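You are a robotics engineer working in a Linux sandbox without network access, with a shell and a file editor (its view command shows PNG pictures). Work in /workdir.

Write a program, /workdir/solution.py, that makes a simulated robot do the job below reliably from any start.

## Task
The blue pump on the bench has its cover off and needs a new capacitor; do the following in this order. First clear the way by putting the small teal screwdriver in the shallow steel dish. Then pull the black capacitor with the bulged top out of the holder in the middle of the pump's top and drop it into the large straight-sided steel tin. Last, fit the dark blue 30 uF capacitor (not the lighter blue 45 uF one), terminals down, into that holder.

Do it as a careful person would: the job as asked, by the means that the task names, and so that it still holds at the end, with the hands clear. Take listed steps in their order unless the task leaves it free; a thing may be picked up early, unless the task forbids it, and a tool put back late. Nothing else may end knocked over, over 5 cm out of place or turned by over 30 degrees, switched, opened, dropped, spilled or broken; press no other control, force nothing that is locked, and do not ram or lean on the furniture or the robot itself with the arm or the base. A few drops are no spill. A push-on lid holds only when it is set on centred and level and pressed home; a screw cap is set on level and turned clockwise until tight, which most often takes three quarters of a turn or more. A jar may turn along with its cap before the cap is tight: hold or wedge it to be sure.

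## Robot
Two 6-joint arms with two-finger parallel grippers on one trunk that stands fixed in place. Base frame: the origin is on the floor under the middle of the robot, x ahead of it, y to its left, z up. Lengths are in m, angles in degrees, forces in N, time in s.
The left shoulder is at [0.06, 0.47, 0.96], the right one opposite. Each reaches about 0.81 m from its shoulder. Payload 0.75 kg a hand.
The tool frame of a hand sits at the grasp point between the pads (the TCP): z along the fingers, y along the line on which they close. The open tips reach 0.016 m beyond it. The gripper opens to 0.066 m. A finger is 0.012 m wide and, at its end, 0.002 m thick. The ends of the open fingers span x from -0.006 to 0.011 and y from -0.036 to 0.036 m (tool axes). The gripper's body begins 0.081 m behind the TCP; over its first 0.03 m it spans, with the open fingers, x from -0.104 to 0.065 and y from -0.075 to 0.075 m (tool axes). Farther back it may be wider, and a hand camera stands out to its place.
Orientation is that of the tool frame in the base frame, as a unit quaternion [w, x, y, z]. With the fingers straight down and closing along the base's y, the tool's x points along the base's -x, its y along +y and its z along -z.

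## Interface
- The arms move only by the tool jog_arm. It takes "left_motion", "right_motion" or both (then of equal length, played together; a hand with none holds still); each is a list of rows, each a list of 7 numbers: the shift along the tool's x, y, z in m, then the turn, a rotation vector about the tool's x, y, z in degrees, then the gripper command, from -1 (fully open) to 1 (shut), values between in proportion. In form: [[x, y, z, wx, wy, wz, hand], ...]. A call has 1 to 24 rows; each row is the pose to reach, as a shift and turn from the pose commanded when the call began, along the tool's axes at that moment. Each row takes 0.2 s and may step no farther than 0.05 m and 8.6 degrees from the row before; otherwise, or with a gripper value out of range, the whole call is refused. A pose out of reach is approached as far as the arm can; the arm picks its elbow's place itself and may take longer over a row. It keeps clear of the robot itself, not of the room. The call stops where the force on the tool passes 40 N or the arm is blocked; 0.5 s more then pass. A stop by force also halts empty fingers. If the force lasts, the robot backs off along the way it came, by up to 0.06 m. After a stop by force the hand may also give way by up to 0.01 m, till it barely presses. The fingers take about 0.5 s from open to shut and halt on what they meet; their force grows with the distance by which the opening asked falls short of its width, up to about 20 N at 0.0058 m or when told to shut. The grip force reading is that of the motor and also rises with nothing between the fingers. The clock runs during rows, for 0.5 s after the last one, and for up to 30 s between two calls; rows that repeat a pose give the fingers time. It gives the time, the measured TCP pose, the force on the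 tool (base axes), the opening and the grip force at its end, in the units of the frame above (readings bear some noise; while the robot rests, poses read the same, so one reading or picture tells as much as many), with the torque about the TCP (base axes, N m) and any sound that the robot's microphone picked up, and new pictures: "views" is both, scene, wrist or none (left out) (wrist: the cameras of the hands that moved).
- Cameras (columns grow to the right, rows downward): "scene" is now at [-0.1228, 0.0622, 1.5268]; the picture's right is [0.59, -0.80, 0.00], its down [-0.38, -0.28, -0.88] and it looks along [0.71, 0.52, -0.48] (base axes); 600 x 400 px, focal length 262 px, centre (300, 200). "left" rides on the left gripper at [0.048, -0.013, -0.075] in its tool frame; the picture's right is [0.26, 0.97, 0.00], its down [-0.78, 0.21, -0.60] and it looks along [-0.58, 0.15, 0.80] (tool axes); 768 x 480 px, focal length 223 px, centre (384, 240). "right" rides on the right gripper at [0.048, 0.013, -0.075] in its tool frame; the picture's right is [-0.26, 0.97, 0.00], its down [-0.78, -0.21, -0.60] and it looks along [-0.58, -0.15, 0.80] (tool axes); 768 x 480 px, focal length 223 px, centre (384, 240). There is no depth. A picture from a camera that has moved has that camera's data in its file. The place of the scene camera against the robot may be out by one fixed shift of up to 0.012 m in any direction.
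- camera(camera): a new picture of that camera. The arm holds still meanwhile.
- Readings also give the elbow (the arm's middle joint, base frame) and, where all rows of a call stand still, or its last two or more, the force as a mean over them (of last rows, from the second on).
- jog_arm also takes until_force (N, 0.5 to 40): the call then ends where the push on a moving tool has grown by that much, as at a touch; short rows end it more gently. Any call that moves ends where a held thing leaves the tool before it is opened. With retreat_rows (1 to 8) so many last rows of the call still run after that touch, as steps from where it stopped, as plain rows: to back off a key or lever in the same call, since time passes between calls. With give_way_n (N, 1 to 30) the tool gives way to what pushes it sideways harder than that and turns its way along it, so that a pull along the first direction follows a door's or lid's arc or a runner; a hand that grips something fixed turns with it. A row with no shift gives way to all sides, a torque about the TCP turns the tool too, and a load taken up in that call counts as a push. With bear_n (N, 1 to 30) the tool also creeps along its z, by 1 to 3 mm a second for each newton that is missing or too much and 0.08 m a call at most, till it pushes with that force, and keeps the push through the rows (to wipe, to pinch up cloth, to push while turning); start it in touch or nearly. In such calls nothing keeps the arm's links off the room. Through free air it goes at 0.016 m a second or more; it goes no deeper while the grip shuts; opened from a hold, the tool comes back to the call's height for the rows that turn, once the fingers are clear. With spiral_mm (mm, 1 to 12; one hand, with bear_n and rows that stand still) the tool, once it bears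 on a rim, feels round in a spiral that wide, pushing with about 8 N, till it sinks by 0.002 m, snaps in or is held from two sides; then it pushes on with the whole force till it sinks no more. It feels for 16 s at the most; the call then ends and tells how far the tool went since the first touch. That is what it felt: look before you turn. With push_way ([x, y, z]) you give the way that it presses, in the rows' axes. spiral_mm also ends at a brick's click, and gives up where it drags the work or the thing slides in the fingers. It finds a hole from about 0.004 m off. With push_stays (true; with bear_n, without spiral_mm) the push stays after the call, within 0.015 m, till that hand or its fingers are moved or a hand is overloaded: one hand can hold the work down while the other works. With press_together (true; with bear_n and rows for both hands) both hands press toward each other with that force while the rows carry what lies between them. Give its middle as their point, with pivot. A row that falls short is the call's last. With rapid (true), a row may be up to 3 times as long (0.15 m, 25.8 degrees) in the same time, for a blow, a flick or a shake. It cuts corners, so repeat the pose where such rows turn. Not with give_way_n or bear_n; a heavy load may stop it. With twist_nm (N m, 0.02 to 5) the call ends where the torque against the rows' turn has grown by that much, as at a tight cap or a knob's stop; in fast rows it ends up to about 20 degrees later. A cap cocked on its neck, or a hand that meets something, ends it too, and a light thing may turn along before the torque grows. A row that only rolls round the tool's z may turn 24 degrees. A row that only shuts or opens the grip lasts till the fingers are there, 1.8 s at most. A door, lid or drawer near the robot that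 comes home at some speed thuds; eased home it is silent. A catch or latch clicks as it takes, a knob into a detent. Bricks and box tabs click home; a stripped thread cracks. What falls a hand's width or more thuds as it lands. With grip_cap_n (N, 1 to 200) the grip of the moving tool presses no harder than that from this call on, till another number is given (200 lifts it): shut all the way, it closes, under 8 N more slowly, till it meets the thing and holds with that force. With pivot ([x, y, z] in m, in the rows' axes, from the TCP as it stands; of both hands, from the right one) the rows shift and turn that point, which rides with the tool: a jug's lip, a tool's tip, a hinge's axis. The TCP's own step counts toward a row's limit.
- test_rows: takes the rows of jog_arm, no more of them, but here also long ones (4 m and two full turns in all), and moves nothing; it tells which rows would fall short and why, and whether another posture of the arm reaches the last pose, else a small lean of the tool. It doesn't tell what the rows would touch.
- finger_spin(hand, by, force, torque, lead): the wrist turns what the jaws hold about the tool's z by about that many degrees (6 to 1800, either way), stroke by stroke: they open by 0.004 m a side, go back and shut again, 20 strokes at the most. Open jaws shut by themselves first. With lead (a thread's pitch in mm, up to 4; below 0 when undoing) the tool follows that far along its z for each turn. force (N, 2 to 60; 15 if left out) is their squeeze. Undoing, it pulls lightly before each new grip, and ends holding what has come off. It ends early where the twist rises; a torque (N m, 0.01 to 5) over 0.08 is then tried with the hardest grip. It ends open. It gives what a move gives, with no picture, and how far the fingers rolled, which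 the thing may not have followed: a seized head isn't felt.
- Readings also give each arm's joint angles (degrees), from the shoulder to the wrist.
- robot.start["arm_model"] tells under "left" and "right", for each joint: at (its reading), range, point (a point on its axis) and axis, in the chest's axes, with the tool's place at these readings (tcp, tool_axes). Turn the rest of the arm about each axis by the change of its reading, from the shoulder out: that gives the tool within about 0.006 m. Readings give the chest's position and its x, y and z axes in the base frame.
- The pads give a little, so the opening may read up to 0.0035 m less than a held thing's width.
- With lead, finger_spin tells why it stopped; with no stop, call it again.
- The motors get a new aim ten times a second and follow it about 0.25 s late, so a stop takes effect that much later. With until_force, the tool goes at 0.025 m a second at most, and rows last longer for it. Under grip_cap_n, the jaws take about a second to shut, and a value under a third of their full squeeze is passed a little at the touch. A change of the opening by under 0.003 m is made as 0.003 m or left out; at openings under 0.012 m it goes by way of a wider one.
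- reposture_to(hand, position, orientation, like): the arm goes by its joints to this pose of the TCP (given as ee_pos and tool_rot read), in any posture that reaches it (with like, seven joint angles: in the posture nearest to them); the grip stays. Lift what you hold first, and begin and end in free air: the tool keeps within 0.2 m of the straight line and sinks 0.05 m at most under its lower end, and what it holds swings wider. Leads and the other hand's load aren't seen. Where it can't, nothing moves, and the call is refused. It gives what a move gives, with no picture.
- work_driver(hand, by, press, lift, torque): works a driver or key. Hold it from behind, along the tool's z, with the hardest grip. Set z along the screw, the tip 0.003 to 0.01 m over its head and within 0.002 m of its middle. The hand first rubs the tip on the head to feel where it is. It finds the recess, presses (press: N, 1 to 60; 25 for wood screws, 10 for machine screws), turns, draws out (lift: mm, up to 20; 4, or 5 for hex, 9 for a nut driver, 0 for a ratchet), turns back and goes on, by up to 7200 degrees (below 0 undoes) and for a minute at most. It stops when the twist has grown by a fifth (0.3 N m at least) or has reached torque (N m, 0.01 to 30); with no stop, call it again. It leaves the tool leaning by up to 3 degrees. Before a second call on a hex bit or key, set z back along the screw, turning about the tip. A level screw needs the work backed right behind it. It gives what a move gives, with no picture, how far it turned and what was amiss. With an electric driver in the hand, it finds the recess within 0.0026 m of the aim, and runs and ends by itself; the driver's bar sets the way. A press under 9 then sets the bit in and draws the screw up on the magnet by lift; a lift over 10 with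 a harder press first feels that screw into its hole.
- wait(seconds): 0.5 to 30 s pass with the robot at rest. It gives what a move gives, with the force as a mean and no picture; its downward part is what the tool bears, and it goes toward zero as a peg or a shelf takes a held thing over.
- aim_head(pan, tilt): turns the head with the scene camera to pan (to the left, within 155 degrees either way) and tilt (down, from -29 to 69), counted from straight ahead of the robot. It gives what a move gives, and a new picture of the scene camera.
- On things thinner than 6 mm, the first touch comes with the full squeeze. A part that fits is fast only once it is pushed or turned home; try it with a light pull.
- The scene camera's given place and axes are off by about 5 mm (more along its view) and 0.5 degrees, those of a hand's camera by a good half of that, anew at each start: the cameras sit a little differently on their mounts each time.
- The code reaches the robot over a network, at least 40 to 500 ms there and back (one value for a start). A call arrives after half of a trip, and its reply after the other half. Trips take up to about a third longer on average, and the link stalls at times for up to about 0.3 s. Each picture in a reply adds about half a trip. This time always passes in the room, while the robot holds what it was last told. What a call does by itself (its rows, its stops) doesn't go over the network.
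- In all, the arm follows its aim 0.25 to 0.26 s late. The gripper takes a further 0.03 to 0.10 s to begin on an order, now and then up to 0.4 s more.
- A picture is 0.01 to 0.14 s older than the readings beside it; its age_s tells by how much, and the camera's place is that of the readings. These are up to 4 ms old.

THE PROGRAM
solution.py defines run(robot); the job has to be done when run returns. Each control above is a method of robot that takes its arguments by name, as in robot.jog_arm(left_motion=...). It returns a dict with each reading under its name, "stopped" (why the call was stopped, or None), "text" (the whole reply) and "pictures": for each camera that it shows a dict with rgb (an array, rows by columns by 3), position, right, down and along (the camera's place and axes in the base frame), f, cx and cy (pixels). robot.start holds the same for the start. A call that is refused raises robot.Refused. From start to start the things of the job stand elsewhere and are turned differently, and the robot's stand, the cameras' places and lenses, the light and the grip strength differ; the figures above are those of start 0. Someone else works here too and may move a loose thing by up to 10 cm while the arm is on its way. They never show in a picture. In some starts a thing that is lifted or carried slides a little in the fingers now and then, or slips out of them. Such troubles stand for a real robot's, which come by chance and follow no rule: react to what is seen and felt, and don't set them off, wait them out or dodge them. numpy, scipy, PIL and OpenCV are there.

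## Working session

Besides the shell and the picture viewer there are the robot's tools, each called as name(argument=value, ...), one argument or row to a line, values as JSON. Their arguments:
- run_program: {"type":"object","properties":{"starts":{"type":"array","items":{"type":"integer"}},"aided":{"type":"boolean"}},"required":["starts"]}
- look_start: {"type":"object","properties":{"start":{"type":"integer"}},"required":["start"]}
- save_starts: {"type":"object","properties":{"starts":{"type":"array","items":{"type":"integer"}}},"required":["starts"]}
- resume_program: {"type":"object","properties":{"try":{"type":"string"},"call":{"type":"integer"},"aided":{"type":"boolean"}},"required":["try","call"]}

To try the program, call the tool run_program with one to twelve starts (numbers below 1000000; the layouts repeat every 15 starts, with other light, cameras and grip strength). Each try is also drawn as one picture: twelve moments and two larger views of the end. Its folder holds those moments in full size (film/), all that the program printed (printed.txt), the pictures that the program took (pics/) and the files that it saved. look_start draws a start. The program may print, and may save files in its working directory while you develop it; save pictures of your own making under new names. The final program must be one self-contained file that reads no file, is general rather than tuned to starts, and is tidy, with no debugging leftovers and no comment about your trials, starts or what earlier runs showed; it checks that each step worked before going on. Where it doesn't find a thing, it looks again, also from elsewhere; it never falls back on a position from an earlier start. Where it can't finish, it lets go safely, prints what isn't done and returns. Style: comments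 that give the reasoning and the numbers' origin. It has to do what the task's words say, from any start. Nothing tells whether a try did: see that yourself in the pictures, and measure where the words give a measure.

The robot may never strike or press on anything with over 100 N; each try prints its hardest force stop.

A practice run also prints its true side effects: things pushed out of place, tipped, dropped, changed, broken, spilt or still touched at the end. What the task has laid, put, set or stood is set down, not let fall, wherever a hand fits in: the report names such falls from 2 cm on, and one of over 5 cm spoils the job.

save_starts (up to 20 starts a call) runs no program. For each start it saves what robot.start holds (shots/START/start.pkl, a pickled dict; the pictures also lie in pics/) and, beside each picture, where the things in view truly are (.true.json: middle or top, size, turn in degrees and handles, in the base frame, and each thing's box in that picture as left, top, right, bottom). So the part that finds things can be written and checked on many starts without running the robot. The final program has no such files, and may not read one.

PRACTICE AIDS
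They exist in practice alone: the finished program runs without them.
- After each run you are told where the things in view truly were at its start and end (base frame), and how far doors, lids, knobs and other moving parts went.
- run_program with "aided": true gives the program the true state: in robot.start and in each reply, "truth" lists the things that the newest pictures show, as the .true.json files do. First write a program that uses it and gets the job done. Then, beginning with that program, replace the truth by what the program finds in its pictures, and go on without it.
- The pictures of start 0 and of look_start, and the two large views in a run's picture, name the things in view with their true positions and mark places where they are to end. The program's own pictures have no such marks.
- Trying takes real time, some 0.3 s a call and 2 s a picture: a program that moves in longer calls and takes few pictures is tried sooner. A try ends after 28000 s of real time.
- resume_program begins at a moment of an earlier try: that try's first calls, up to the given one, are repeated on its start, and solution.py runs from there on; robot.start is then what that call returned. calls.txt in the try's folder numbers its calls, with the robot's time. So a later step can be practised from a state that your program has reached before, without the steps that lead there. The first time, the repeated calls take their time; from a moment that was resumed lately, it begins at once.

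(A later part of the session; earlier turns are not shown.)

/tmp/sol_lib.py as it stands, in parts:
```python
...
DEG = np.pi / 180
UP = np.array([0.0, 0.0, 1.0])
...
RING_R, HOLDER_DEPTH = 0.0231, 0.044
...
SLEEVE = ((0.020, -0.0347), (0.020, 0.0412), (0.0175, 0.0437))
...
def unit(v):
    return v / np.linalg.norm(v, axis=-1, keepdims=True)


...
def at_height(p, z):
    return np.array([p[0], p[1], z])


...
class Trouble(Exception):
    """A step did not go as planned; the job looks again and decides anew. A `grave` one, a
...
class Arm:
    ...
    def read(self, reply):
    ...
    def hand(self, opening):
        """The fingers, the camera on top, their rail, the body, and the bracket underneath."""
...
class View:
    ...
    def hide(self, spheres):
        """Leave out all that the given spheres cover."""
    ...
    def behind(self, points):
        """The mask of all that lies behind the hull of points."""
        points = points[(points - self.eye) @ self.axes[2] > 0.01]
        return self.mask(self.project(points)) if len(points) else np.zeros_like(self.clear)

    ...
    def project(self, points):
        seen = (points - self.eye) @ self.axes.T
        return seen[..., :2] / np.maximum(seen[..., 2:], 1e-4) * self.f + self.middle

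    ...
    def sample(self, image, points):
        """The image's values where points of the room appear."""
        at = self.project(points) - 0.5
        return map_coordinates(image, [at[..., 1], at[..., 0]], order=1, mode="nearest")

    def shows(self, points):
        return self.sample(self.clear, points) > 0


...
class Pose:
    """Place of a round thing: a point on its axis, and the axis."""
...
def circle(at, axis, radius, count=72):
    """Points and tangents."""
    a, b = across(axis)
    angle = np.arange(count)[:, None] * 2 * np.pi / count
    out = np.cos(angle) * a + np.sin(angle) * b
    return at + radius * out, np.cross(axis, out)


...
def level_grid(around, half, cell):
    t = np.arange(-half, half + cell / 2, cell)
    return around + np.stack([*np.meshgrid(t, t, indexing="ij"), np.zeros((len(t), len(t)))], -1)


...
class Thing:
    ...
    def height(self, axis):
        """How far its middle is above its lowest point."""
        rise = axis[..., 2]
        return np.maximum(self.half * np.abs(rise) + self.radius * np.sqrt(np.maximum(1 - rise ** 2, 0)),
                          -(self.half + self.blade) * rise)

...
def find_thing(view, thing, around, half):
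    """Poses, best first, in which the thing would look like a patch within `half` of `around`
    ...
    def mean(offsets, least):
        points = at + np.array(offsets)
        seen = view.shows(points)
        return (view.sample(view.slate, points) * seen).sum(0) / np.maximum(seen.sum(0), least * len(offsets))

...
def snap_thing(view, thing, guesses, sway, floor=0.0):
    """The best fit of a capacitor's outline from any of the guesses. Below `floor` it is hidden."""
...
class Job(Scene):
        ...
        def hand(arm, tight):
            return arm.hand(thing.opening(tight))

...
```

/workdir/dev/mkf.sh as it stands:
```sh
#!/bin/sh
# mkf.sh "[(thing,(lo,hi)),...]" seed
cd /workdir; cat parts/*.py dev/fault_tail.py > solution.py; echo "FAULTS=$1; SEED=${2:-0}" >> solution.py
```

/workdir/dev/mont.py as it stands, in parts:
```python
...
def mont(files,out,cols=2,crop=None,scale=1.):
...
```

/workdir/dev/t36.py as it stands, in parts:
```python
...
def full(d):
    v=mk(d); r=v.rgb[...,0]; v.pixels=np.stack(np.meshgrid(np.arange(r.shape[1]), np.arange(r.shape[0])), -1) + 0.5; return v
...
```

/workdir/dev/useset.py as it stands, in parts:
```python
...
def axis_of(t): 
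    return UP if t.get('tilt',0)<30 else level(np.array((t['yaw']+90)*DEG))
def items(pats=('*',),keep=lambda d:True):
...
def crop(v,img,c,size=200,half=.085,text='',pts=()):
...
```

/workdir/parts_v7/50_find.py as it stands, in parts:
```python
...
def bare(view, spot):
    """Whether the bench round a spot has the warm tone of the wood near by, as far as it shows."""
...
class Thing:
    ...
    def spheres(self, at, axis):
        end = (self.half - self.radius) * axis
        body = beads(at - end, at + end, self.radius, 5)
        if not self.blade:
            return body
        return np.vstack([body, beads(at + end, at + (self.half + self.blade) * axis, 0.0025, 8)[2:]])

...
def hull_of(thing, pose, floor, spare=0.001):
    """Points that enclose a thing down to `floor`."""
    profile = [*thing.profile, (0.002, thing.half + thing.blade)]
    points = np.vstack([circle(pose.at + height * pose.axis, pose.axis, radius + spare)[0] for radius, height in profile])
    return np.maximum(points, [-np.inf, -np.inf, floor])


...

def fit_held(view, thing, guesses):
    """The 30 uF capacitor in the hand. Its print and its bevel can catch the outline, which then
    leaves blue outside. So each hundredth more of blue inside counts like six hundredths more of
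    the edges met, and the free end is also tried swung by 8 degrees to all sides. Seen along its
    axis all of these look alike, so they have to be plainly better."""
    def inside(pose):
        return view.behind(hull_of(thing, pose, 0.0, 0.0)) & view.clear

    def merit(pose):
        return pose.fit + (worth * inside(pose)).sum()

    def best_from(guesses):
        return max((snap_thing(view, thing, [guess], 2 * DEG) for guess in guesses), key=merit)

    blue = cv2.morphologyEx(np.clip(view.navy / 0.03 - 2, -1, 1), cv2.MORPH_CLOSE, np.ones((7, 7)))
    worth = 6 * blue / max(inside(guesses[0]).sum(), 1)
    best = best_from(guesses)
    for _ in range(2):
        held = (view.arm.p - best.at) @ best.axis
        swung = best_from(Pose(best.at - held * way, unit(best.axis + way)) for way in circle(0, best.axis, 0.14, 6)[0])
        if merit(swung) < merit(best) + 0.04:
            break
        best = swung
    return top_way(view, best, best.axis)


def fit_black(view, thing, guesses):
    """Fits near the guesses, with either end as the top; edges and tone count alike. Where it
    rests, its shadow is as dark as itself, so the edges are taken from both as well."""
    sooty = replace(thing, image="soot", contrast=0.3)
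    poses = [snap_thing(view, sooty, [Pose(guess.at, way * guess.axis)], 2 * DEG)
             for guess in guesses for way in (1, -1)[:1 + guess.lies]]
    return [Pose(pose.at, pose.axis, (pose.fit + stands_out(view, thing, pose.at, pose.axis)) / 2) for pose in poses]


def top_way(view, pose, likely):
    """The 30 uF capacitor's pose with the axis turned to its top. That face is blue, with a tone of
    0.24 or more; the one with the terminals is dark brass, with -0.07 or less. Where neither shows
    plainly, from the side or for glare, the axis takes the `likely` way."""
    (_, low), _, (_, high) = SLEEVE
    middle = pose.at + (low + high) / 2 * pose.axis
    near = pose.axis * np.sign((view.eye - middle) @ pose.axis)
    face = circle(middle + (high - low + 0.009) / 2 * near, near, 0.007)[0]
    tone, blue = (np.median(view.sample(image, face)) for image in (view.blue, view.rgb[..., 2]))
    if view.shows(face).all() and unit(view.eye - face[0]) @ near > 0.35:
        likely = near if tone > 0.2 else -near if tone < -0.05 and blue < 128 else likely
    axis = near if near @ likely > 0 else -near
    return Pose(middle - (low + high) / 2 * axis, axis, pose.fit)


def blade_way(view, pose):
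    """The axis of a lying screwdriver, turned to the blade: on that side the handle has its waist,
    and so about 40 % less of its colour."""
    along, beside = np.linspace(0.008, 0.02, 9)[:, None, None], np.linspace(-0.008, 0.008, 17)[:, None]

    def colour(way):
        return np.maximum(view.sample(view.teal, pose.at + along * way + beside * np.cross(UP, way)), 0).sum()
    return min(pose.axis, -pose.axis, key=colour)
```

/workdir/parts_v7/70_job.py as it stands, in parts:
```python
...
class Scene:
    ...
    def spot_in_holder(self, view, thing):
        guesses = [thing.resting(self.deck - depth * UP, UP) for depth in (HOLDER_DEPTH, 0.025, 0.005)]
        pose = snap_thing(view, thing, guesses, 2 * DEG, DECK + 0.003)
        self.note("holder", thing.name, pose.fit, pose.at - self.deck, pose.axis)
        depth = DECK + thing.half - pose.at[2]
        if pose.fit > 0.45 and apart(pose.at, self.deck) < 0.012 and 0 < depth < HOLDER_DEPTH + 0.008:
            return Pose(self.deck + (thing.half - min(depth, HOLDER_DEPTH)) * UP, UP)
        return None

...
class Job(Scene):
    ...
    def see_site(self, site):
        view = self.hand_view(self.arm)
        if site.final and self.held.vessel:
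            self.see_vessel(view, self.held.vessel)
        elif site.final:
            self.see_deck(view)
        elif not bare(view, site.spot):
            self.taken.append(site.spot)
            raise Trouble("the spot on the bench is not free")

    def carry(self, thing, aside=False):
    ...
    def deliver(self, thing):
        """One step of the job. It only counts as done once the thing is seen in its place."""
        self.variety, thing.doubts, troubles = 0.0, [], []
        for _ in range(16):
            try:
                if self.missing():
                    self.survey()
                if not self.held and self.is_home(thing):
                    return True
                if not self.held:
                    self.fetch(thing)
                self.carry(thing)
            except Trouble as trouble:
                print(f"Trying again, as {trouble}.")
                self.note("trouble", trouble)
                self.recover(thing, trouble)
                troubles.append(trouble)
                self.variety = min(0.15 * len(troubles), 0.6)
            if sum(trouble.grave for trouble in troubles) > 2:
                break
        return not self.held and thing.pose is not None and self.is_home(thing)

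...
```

View /workdir/pics/m.png

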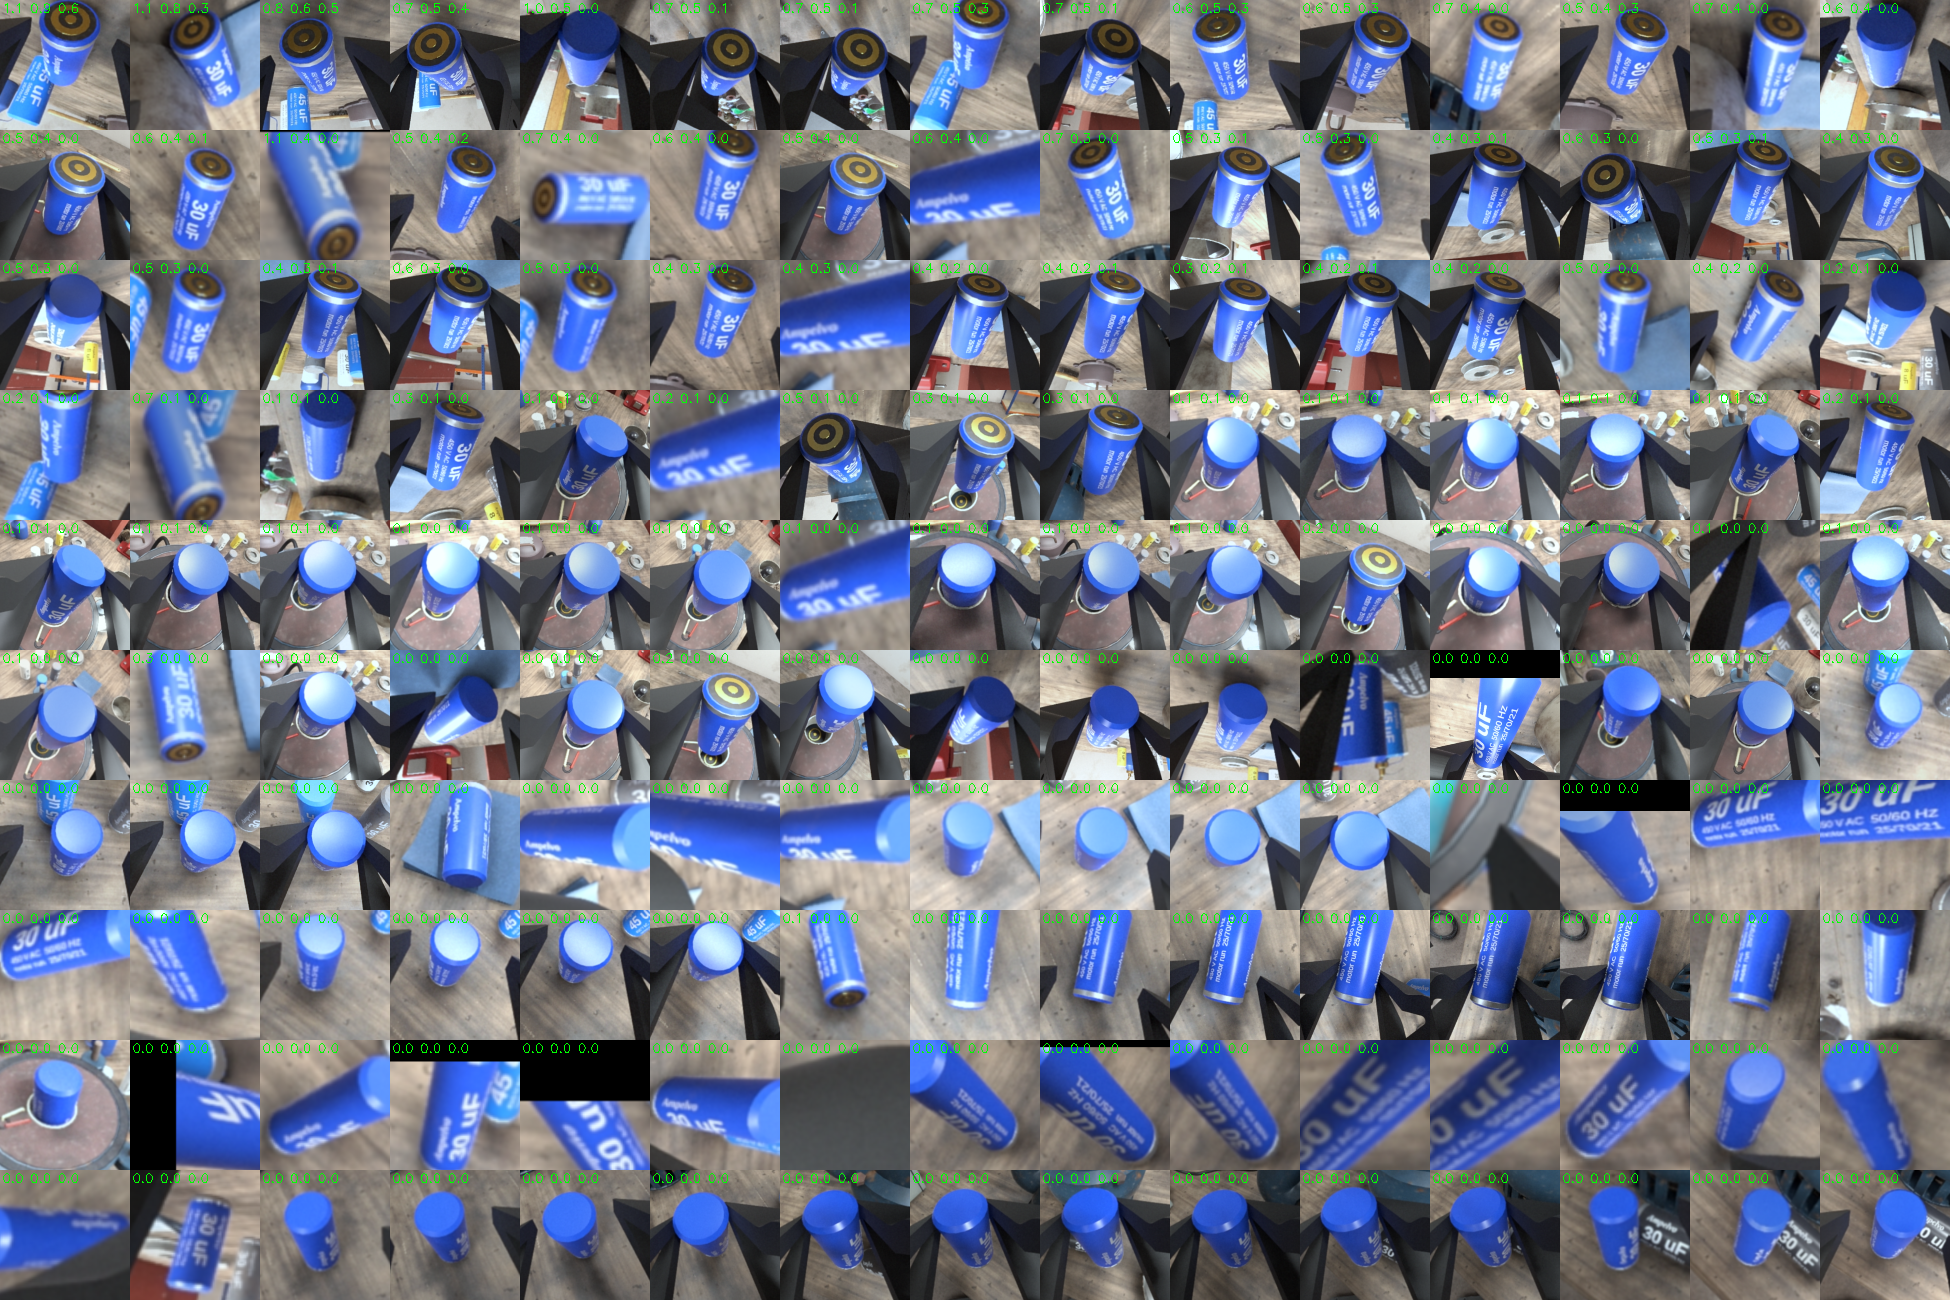

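```bash
cd /workdir && cat > dev/t68.py <<'EOF'
"""brass share at the near end of the new cap, in any pose"""
from dev.useset import *
from scipy.spatial.transform import Rotation
rows=[]
for job,v,d in items(sys.argv[1:] or ('*',),keep=lambda d:CAP in d['now']):
    t=d['T'][CAP]; c=np.array(t['centre']); dist=np.linalg.norm(c-v.eye); th=job.new
    x,y=v.project(c)
    if dist>.42 or not(0<x<768 and 0<y<480): continue
    tl=t.get('tilt',0)
    if dist<.16 and v.arm.width<.045: 
        axes=[v.arm.R@[np.cos(a),0,np.sin(a)] for a in np.arange(0,360,30)*DEG]; G=[Pose(v.arm.p+v.arm.R@[.002,0,.003]-h*a,a) for a in axes for h in (.025,-.02)]
    else: G=[Pose(c+s,axis_of(t)) for s in level_grid(np.zeros(3),.01,.01).reshape(-1,3)]+[p for p in find_thing(v,th,at_height(c,c[2]-th.height(axis_of(t))),.06)][:2]
    pose=snap_thing(v,th,G,2*DEG)
    if pose.fit<.55: continue
    (_, low), _, (_, high) = SLEEVE
    middle=pose.at+(low+high)/2*pose.axis; near=pose.axis*np.sign((v.eye-middle)@pose.axis); face=middle+(high-low+.009)/2*near
    facing=unit(v.eye-face)@near; F=circle(face,near,.007)[0]
    if facing<.3 or not v.shows(F).all(): continue
    r,g,b=v.rgb.transpose(2,0,1); brass=(np.minimum(r,1.3*g)-b)/(r+g+b+30)
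    def share(shift,k):
        P=np.vstack([circle(face+(o+shift)*near,near,rr,24)[0] for o in (-.006,0,.006) for rr in (.002,.009,.011)])
        return ((v.sample(brass,P)>k)&v.shows(P)).mean()
    f=[[share(s,k) for s in (-.006,0,.006)] for k in (.12,.15,.18)]
    rows.append((f,facing,np.median(v.sample(v.blue,F)),crop(v,v.rgb,face,130,.03,'%.2f %.2f f%.1f'%(f[1][1],min(f[1]),facing),[(F[::8],(255,0,0))]),v.tag))
pickle.dump(rows,open('/tmp/brass.pkl','wb'))
rows.sort(key=lambda r:-max(r[0][0])); print(len(rows))
mont([r[3] for r in rows[:90]],'pics/m.png',cols=15)
for r in rows[:90]: print(r[4],np.round(np.array(r[0])*100).astype(int).tolist(),'%.2f'%r[2])
EOF
python3 -m dev.t68 | paste - - | cut -c1-170
```

```text
342	28/5:117 [[77, 60, 27], [71, 56, 23], [63, 51, 19]] -0.20
29/9:93 [[46, 73, 73], [36, 62, 67], [28, 56, 62]] -0.22	28/5:147 [[72, 56, 22], [69, 53, 20], [62, 50, 18]] -0.12
28/2:109 [[72, 55, 22], [68, 52, 19], [62, 48, 15]] -0.11	28/4:99 [[71, 54, 20], [69, 53, 20], [62, 49, 16]] -0.09
25/7:114 [[71, 53, 20], [69, 52, 19], [61, 46, 16]] -0.04	28/2:86 [[70, 52, 19], [57, 45, 14], [48, 38, 11]] -0.07
28/0:78 [[70, 51, 18], [65, 48, 15], [57, 45, 12]] -0.08	28/0:83 [[69, 55, 21], [65, 52, 19], [61, 48, 17]] -0.06
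29/11:72 [[64, 68, 44], [56, 60, 36], [52, 52, 30]] -0.20	29/5:110 [[68, 59, 29], [61, 53, 26], [42, 39, 21]] -0.19
28/2:91 [[67, 67, 41], [59, 60, 38], [52, 53, 32]] -0.19	29/11:101 [[66, 46, 12], [62, 43, 11], [54, 39, 8]] -0.04
28/0:80 [[63, 46, 13], [57, 44, 12], [48, 38, 9]] 0.02	29/11:122 [[55, 63, 43], [53, 60, 40], [48, 53, 36]] -0.10
29/9:89 [[24, 57, 62], [22, 53, 56], [17, 41, 43]] -0.13	29/11:106 [[62, 44, 12], [55, 40, 10], [45, 34, 5]] -0.02
29/8:76 [[62, 47, 16], [56, 44, 13], [46, 38, 11]] -0.07	29/11:128 [[61, 41, 11], [55, 38, 10], [48, 35, 7]] 0.00
29/11:103 [[60, 41, 8], [51, 35, 4], [46, 33, 3]] -0.03	28/8:76 [[59, 46, 16], [52, 43, 13], [43, 34, 9]] -0.06
28/2:83 [[56, 41, 16], [49, 34, 13], [41, 29, 10]] -0.18	28/5:233 [[56, 43, 11], [49, 40, 9], [31, 26, 3]] 0.01
29/11:109 [[55, 41, 9], [50, 38, 8], [45, 35, 6]] -0.01	28/8:107 [[51, 49, 28], [36, 36, 23], [16, 15, 10]] -0.12
29/11:125 [[51, 48, 28], [47, 44, 26], [33, 28, 14]] -0.16	29/11:112 [[50, 38, 8], [44, 34, 6], [38, 29, 3]] -0.05
29/11:131 [[48, 30, 9], [36, 21, 4], [22, 11, 1]] 0.02	29/9:86 [[2, 24, 47], [0, 15, 36], [0, 1, 4]] 0.16
29/11:181 [[46, 25, 6], [41, 22, 5], [34, 18, 4]] -0.05	28/4:72 [[46, 36, 8], [33, 26, 6], [7, 6, 0]] -0.01
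29/11:161 [[44, 25, 6], [39, 22, 5], [32, 17, 4]] -0.01	28/0:90 [[43, 24, 5], [39, 21, 5], [33, 18, 5]] 0.01
29/11:117 [[42, 33, 6], [34, 26, 2], [27, 21, 0]] -0.03	27/6:56 [[1, 13, 39], [0, 9, 30], [0, 3, 13]] 0.08
29/11:138 [[38, 23, 4], [34, 20, 3], [26, 16, 2]] -0.02	29/11:144 [[37, 23, 6], [25, 17, 5], [12, 12, 4]] 0.03
25/7:111 [[6, 27, 32], [2, 9, 11], [0, 0, 0]] 0.19	29/11:150 [[29, 23, 6], [14, 14, 4], [10, 10, 3]] 0.01
27/6:75 [[0, 6, 29], [0, 6, 26], [0, 5, 19]] 0.08	29/11:157 [[26, 19, 5], [17, 15, 5], [8, 8, 3]] 0.05
28/0:104 [[20, 25, 24], [5, 5, 5], [0, 0, 0]] -0.11	28/8:27 [[0, 6, 25], [0, 4, 21], [0, 4, 19]] 0.36
29/8:27 [[0, 4, 20], [0, 4, 18], [0, 3, 16]] 0.36	29/13:95 [[0, 3, 19], [0, 0, 1], [0, 0, 0]] 0.08
28/0:74 [[18, 18, 15], [0, 0, 0], [0, 0, 0]] -0.10	28/0:106 [[8, 12, 12], [3, 4, 4], [0, 0, 0]] -0.10
27/3:78 [[0, 1, 7], [0, 1, 6], [0, 0, 4]] 0.35	28/8:19 [[0, 5, 6], [0, 3, 3], [0, 0, 0]] 0.37
29/8:72 [[6, 6, 0], [0, 0, 0], [0, 0, 0]] 0.03	27/1:137 [[0, 0, 1], [0, 0, 0], [0, 0, 0]] 0.16
25/10:67 [[0, 0, 0], [0, 0, 0], [0, 0, 0]] 0.17	25/10:69 [[0, 0, 0], [0, 0, 0], [0, 0, 0]] 0.19
25/10:71 [[0, 0, 0], [0, 0, 0], [0, 0, 0]] 0.22	25/10:81 [[0, 0, 0], [0, 0, 0], [0, 0, 0]] 0.23
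25/10:131 [[0, 0, 0], [0, 0, 0], [0, 0, 0]] 0.31	25/13:19 [[0, 0, 0], [0, 0, 0], [0, 0, 0]] 0.23
25/13:33 [[0, 0, 0], [0, 0, 0], [0, 0, 0]] 0.25	25/13:86 [[0, 0, 0], [0, 0, 0], [0, 0, 0]] 0.19
25/13:89 [[0, 0, 0], [0, 0, 0], [0, 0, 0]] 0.21	25/13:91 [[0, 0, 0], [0, 0, 0], [0, 0, 0]] 0.22
25/13:97 [[0, 0, 0], [0, 0, 0], [0, 0, 0]] 0.22	25/7:20 [[0, 0, 0], [0, 0, 0], [0, 0, 0]] 0.31
25/7:22 [[0, 0, 0], [0, 0, 0], [0, 0, 0]] 0.34	25/7:30 [[0, 0, 0], [0, 0, 0], [0, 0, 0]] 0.29
25/7:83 [[0, 0, 0], [0, 0, 0], [0, 0, 0]] 0.29	25/7:94 [[0, 0, 0], [0, 0, 0], [0, 0, 0]] 0.16
25/7:96 [[0, 0, 0], [0, 0, 0], [0, 0, 0]] 0.12	25/7:98 [[0, 0, 0], [0, 0, 0], [0, 0, 0]] 0.13
25/7:106 [[0, 0, 0], [0, 0, 0], [0, 0, 0]] 0.09	25/7:150 [[0, 0, 0], [0, 0, 0], [0, 0, 0]] 0.38
25/7:153 [[0, 0, 0], [0, 0, 0], [0, 0, 0]] 0.39	25/7:155 [[0, 0, 0], [0, 0, 0], [0, 0, 0]] 0.38
25/7:160 [[0, 0, 0], [0, 0, 0], [0, 0, 0]] 0.39	25/7:166 [[0, 0, 0], [0, 0, 0], [0, 0, 0]] 0.14
25/7:168 [[0, 0, 0], [0, 0, 0], [0, 0, 0]] 0.17	25/7:182 [[0, 0, 0], [0, 0, 0], [0, 0, 0]] 0.13
25/7:188 [[0, 0, 0], [0, 0, 0], [0, 0, 0]] 0.12	25/7:192 [[0, 0, 0], [0, 0, 0], [0, 0, 0]] 0.26
26/0:71 [[0, 0, 0], [0, 0, 0], [0, 0, 0]] 0.30	26/0:148 [[0, 0, 0], [0, 0, 0], [0, 0, 0]] 0.31
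26/1:23 [[0, 0, 0], [0, 0, 0], [0, 0, 0]] 0.37	26/1:106 [[0, 0, 0], [0, 0, 0], [0, 0, 0]] 0.29
26/1:114 [[0, 0, 0], [0, 0, 0], [0, 0, 0]] 0.25	26/1:116 [[0, 0, 0], [0, 0, 0], [0, 0, 0]] 0.39
26/1:351 [[0, 0, 0], [0, 0, 0], [0, 0, 0]] 0.42	26/1:353 [[0, 0, 0], [0, 0, 0], [0, 0, 0]] 0.42
26/1:355 [[0, 0, 0], [0, 0, 0], [0, 0, 0]] 0.42	26/1:361 [[0, 0, 0], [0, 0, 0], [0, 0, 0]] 0.42
26/1:372 [[0, 0, 0], [0, 0, 0], [0, 0, 0]] 0.43	
```

View /workdir/pics/m.png

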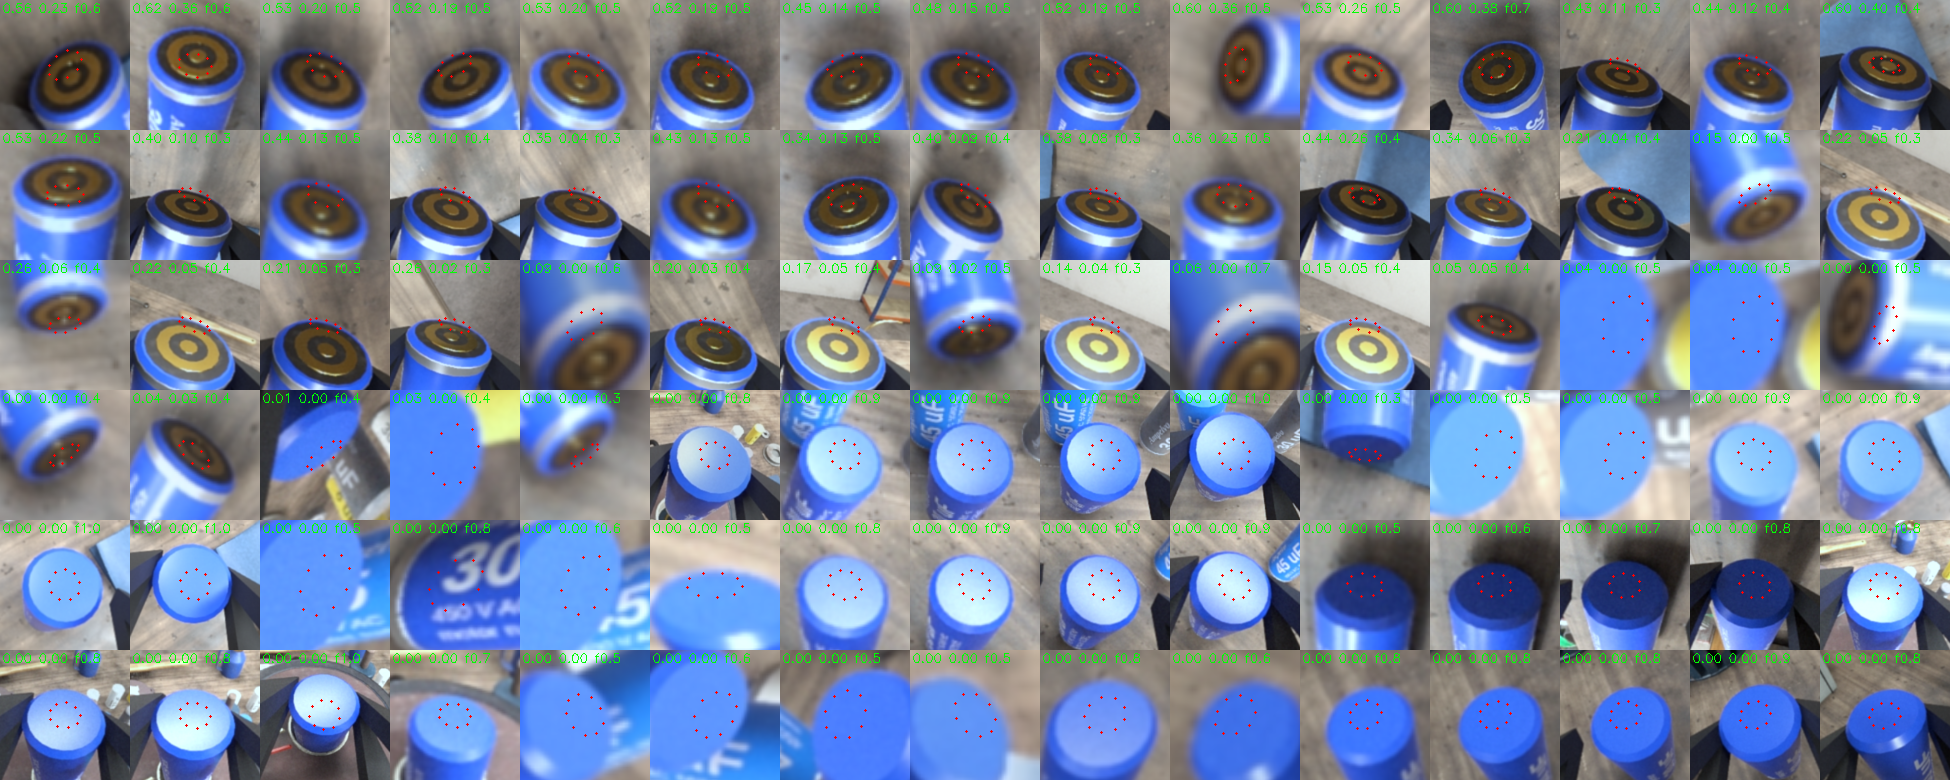

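```bash
cd /workdir && python3 - <<'EOF'
from dev.ed import sub
import re
s=open('parts/50_find.py').read()
a=s.index('def fit_held'); b=s.index('def fit_black')
s=s[:a]+'''def fit_held(view, thing, guesses):
    """The 30 uF capacitor in the hand. Seen from its top, its print and its bevel can catch the
    outline, which then leaves blue outside. So the free end is also tried swung by 8 degrees to all
    sides, and each hundredth more of blue inside counts like six hundredths more of the edges met.
    Along its axis all of these look alike, so they have to be plainly better."""
    def inside(pose):
        return view.behind(hull_of(thing, pose, 0.0, 0.0)) & view.clear

    def merit(pose):
        return pose.fit + 6 * (blue * inside(pose)).sum() / area

    best = snap_thing(view, thing, guesses, 2 * DEG)
    best = top_way(view, best, best.axis)
    blue = cv2.morphologyEx(np.clip(view.navy / 0.03 - 2, -1, 1), cv2.MORPH_CLOSE, np.ones((7, 7)))
    area = max(inside(best).sum(), 1)
    for _ in range(3 * ((view.eye - best.at) @ best.axis > thing.half)):
        held = (view.arm.p - best.at) @ best.axis
        swung = max((snap_thing(view, thing, [Pose(best.at - held * way, unit(best.axis + way))], 2 * DEG)
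                     for way in circle(0, best.axis, 0.14, 6)[0]), key=merit)
        if merit(swung) < merit(best) + 0.04:
            break
        best = swung
    return best


'''+s[b:]
a=s.index('def top_way'); b=s.index('def blade_way')
s=s[:a]+'''def top_way(view, pose, likely):
    """The 30 uF capacitor's pose with the axis turned to its top. That face is blue, with a tone of
    0.24 or more. The other has rings of brass, and as the outline may have left it out, they are
    sought up to 9 mm beyond. Where neither shows plainly, from the side or for glare, the axis
    takes the `likely` way."""
    (_, low), _, (_, high) = SLEEVE
    middle = pose.at + (low + high) / 2 * pose.axis
    near = pose.axis * np.sign((view.eye - middle) @ pose.axis)
    face = middle + (high - low) / 2 * near
    rings = np.vstack([circle(face + out * near, near, radius, 24)[0]
                       for out, radius in product((-0.003, 0.003, 0.009), (0.002, 0.009, 0.011))])
    if view.shows(rings).mean() > 0.7 and unit(view.eye - face) @ near > 0.35:
        r, g, b = (view.sample(view.rgb[..., k], rings[view.shows(rings)]) for k in range(3))
        brass, blue = np.array([np.minimum(r, 1.3 * g) - b, b - r]) / (r + g + b + 30)
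        likely = -near if np.mean(brass > 0.12) > 0.1 else near if np.median(blue) > 0.2 else likely
    axis = near if near @ likely > 0 else -near
    return Pose(middle - (low + high) / 2 * axis, axis, pose.fit)


'''+s[b:]
open('parts/50_find.py','w').write(s)
sub('70','''            return Pose(self.deck + (thing.half - min(depth, HOLDER_DEPTH)) * UP, UP)
''','''            axis = UP * np.sign(top_way(view, pose, UP).axis[2]) if thing is self.new else UP
            return Pose(self.deck + (thing.half - min(depth, HOLDER_DEPTH)) * UP, axis)
''')
sub('70','''        elif not bare(view, site.spot):
            self.taken.append(site.spot)
            raise Trouble("the spot on the bench is not free")
''','''        else:
            load = self.load()
            view.hide(self.held.spheres(load.at, load.axis) + [0, 0, 0, 0.006])
            if not bare(view, site.spot):
                self.taken.append(site.spot)
                raise Trouble("the spot on the bench is not free")
''')
sub('70','for _ in range(16):','for _ in range(24):')
EOF
cat > dev/t69.py <<'EOF'
"""top_way on all views"""
from dev.useset import *
out={1:[],-1:[],0:[]}
for job,v,d in items(sys.argv[1:] or ('*',),keep=lambda d:CAP in d['now']):
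    t=d['T'][CAP]; c=np.array(t['centre']); dist=np.linalg.norm(c-v.eye); th=job.new
    x,y=v.project(c)
    if dist>.42 or not(0<x<768 and 0<y<480): continue
    if dist<.16 and v.arm.width<.045: 
        axes=[v.arm.R@[np.cos(a),0,np.sin(a)] for a in np.arange(0,360,30)*DEG]; G=[Pose(v.arm.p+v.arm.R@[.002,0,.003]-h*a,a) for a in axes for h in (.025,-.02)]
    else: G=[Pose(c+s,axis_of(t)) for s in level_grid(np.zeros(3),.01,.01).reshape(-1,3)]+[p for p in find_thing(v,th,at_height(c,c[2]-th.height(axis_of(t))),.06)][:2]
    pose=snap_thing(v,th,G,2*DEG)
    if pose.fit<.55: continue
    near=pose.axis*np.sign((v.eye-pose.at)@pose.axis)
    k=int(round(sum(top_way(v,pose,s*near).axis@near for s in (1,-1))/2))
    out[k].append(crop(v,v.rgb,pose.at+.03*near,64,.04,''))
print({k:len(x) for k,x in out.items()})
pad=lambda L:L+[np.full((64,64,3),255,np.uint8)]*(-len(L)%28+28)
mont(pad(out[1])+pad(out[-1])+pad(out[0]),'pics/m.png',cols=28)
EOF
python3 -m dev.t69 & python3 -m dev.t64 026_start6 027_start12 028_start2 028_start5 029_start2 029_start5 029_start9 029_start13; wait
```

```text
026_start6 111:0.84 118:0.71 120:0.83 124:0.82 127:0.78 128:0.79 130:0.83 132:0.78 134:0.80 136:0.74>0.68(2,t1) 138:0.93
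027_start12 141:0.81 147:1.00 149:1.00 152:1.00 158:1.00 159:1.00 161:1.00 163:1.00 165:1.00 167:1.00 169:1.00 171:1.00 173:1.00 175:1.00
028_start2 75:0.87 97:0.85 100:0.91 102:0.97 126:0.67>0.87(14,t90) 131:0.58>0.94(13,t14) 133:0.54>0.93(13,t15) 135:0.57>0.93(14,t15) 138:0.53>0.93(14,t15) 139:0.55>0.92(14,t15) 141:0.54>0.52(4,t15) 143:0.54>0.86(16,t16) 145:0.51>0.51(4,t16) 147:0.59>0.51(0,t16) 149:0.54>0.62(0,t16) 151:0.53>0.62(1,t15)
028_start5 65:1.00>1.00(2,t1) 82:0.91 200:0.39>0.93(10,t90) 247:1.00 253:0.61>0.76(4,t8) 259:0.75 261:0.74
029_start2 77:0.86 92:0.89 99:0.90>1.00(4,t6) 101:0.93 123:0.99 129:0.83 131:0.77 132:0.83 135:0.84 136:0.82 138:0.92 140:0.92 142:0.90 144:0.89 146:0.90
029_start5 75:0.95>1.00(2,t0) 97:0.90>0.88(3,t0) 123:1.00 127:1.00 129:0.98 148:0.93 153:0.86 158:0.64 160:0.66 162:0.70 163:0.70 165:0.65 167:0.61 169:0.61 171:0.66 173:0.94
029_start9 81:0.85 108:0.98 110:0.99 132:0.96 139:0.91 141:0.91 142:0.92 144:0.89 145:0.89 147:0.92 149:0.93 151:0.94 153:0.92 155:0.92 157:0.94
{1: 240, -1: 48, 0: 209}Traceback (most recent call last):
  File "<frozen runpy>", line 203, in _run_module_as_main
  File "<frozen runpy>", line 88, in _run_code
  File "/workdir/dev/t64.py", line 9, in <module>
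    job.deck=np.array([t['centre'] for t in log[0][2]['truth'] if t['name']=='bulged capacitor'][0])
                      ~~~~~~~~~~~~~~~~~~~~~~~~~~~~~~~~~~~~~~~~~~~~~~~~~~~~~~~~~~~~~~~~~~~~~~~~~~^^^
IndexError: list index out of range
```

View /workdir/pics/m.png

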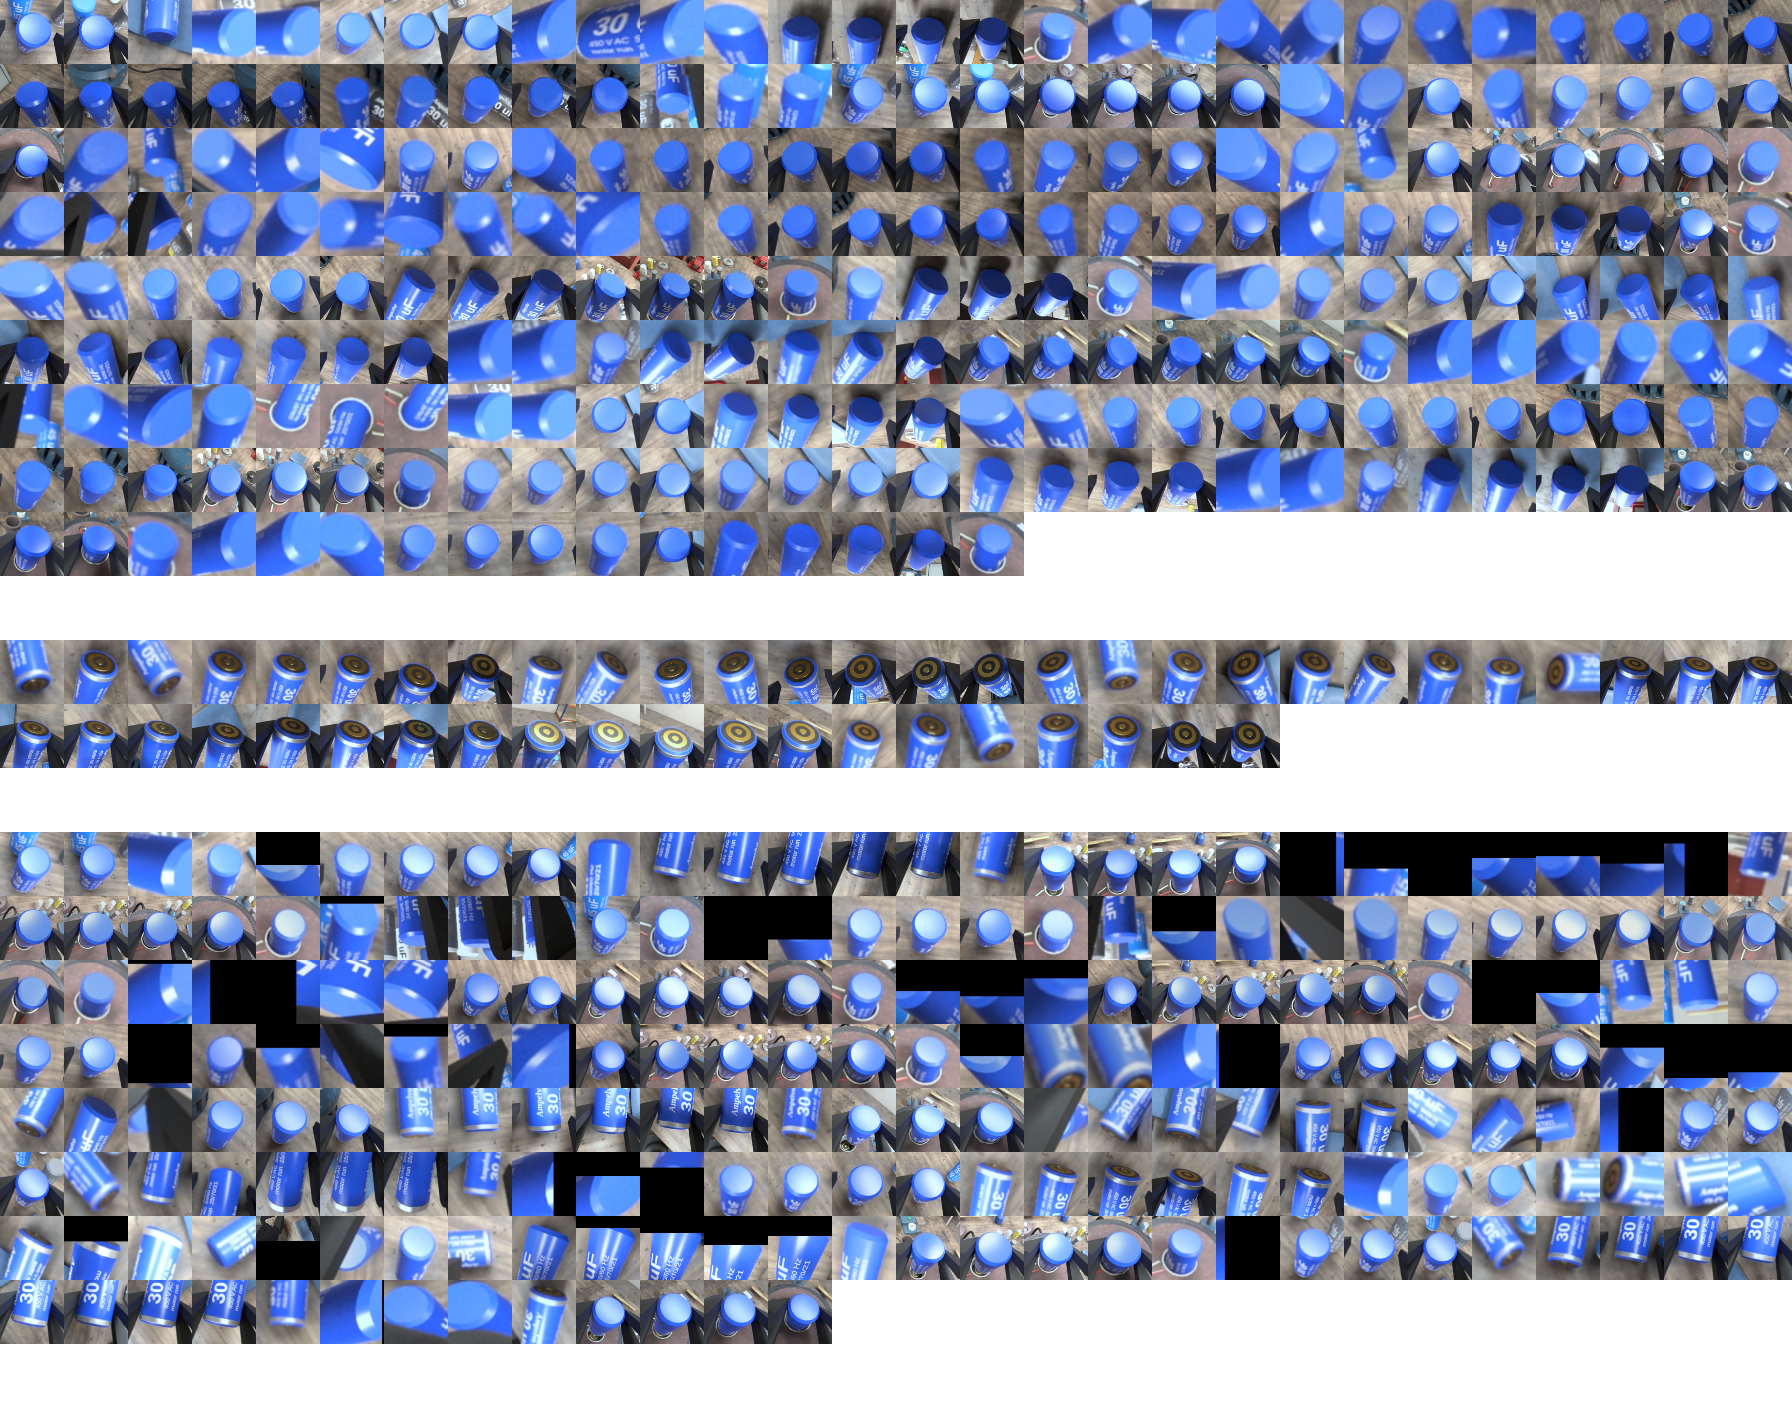

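```bash
cd /workdir && sh dev/mkf.sh "[(2,(0.05,0.45))]" 3 && python3 -c "import ast;ast.parse(open('solution.py').read())"
```

```text
(no output)
```

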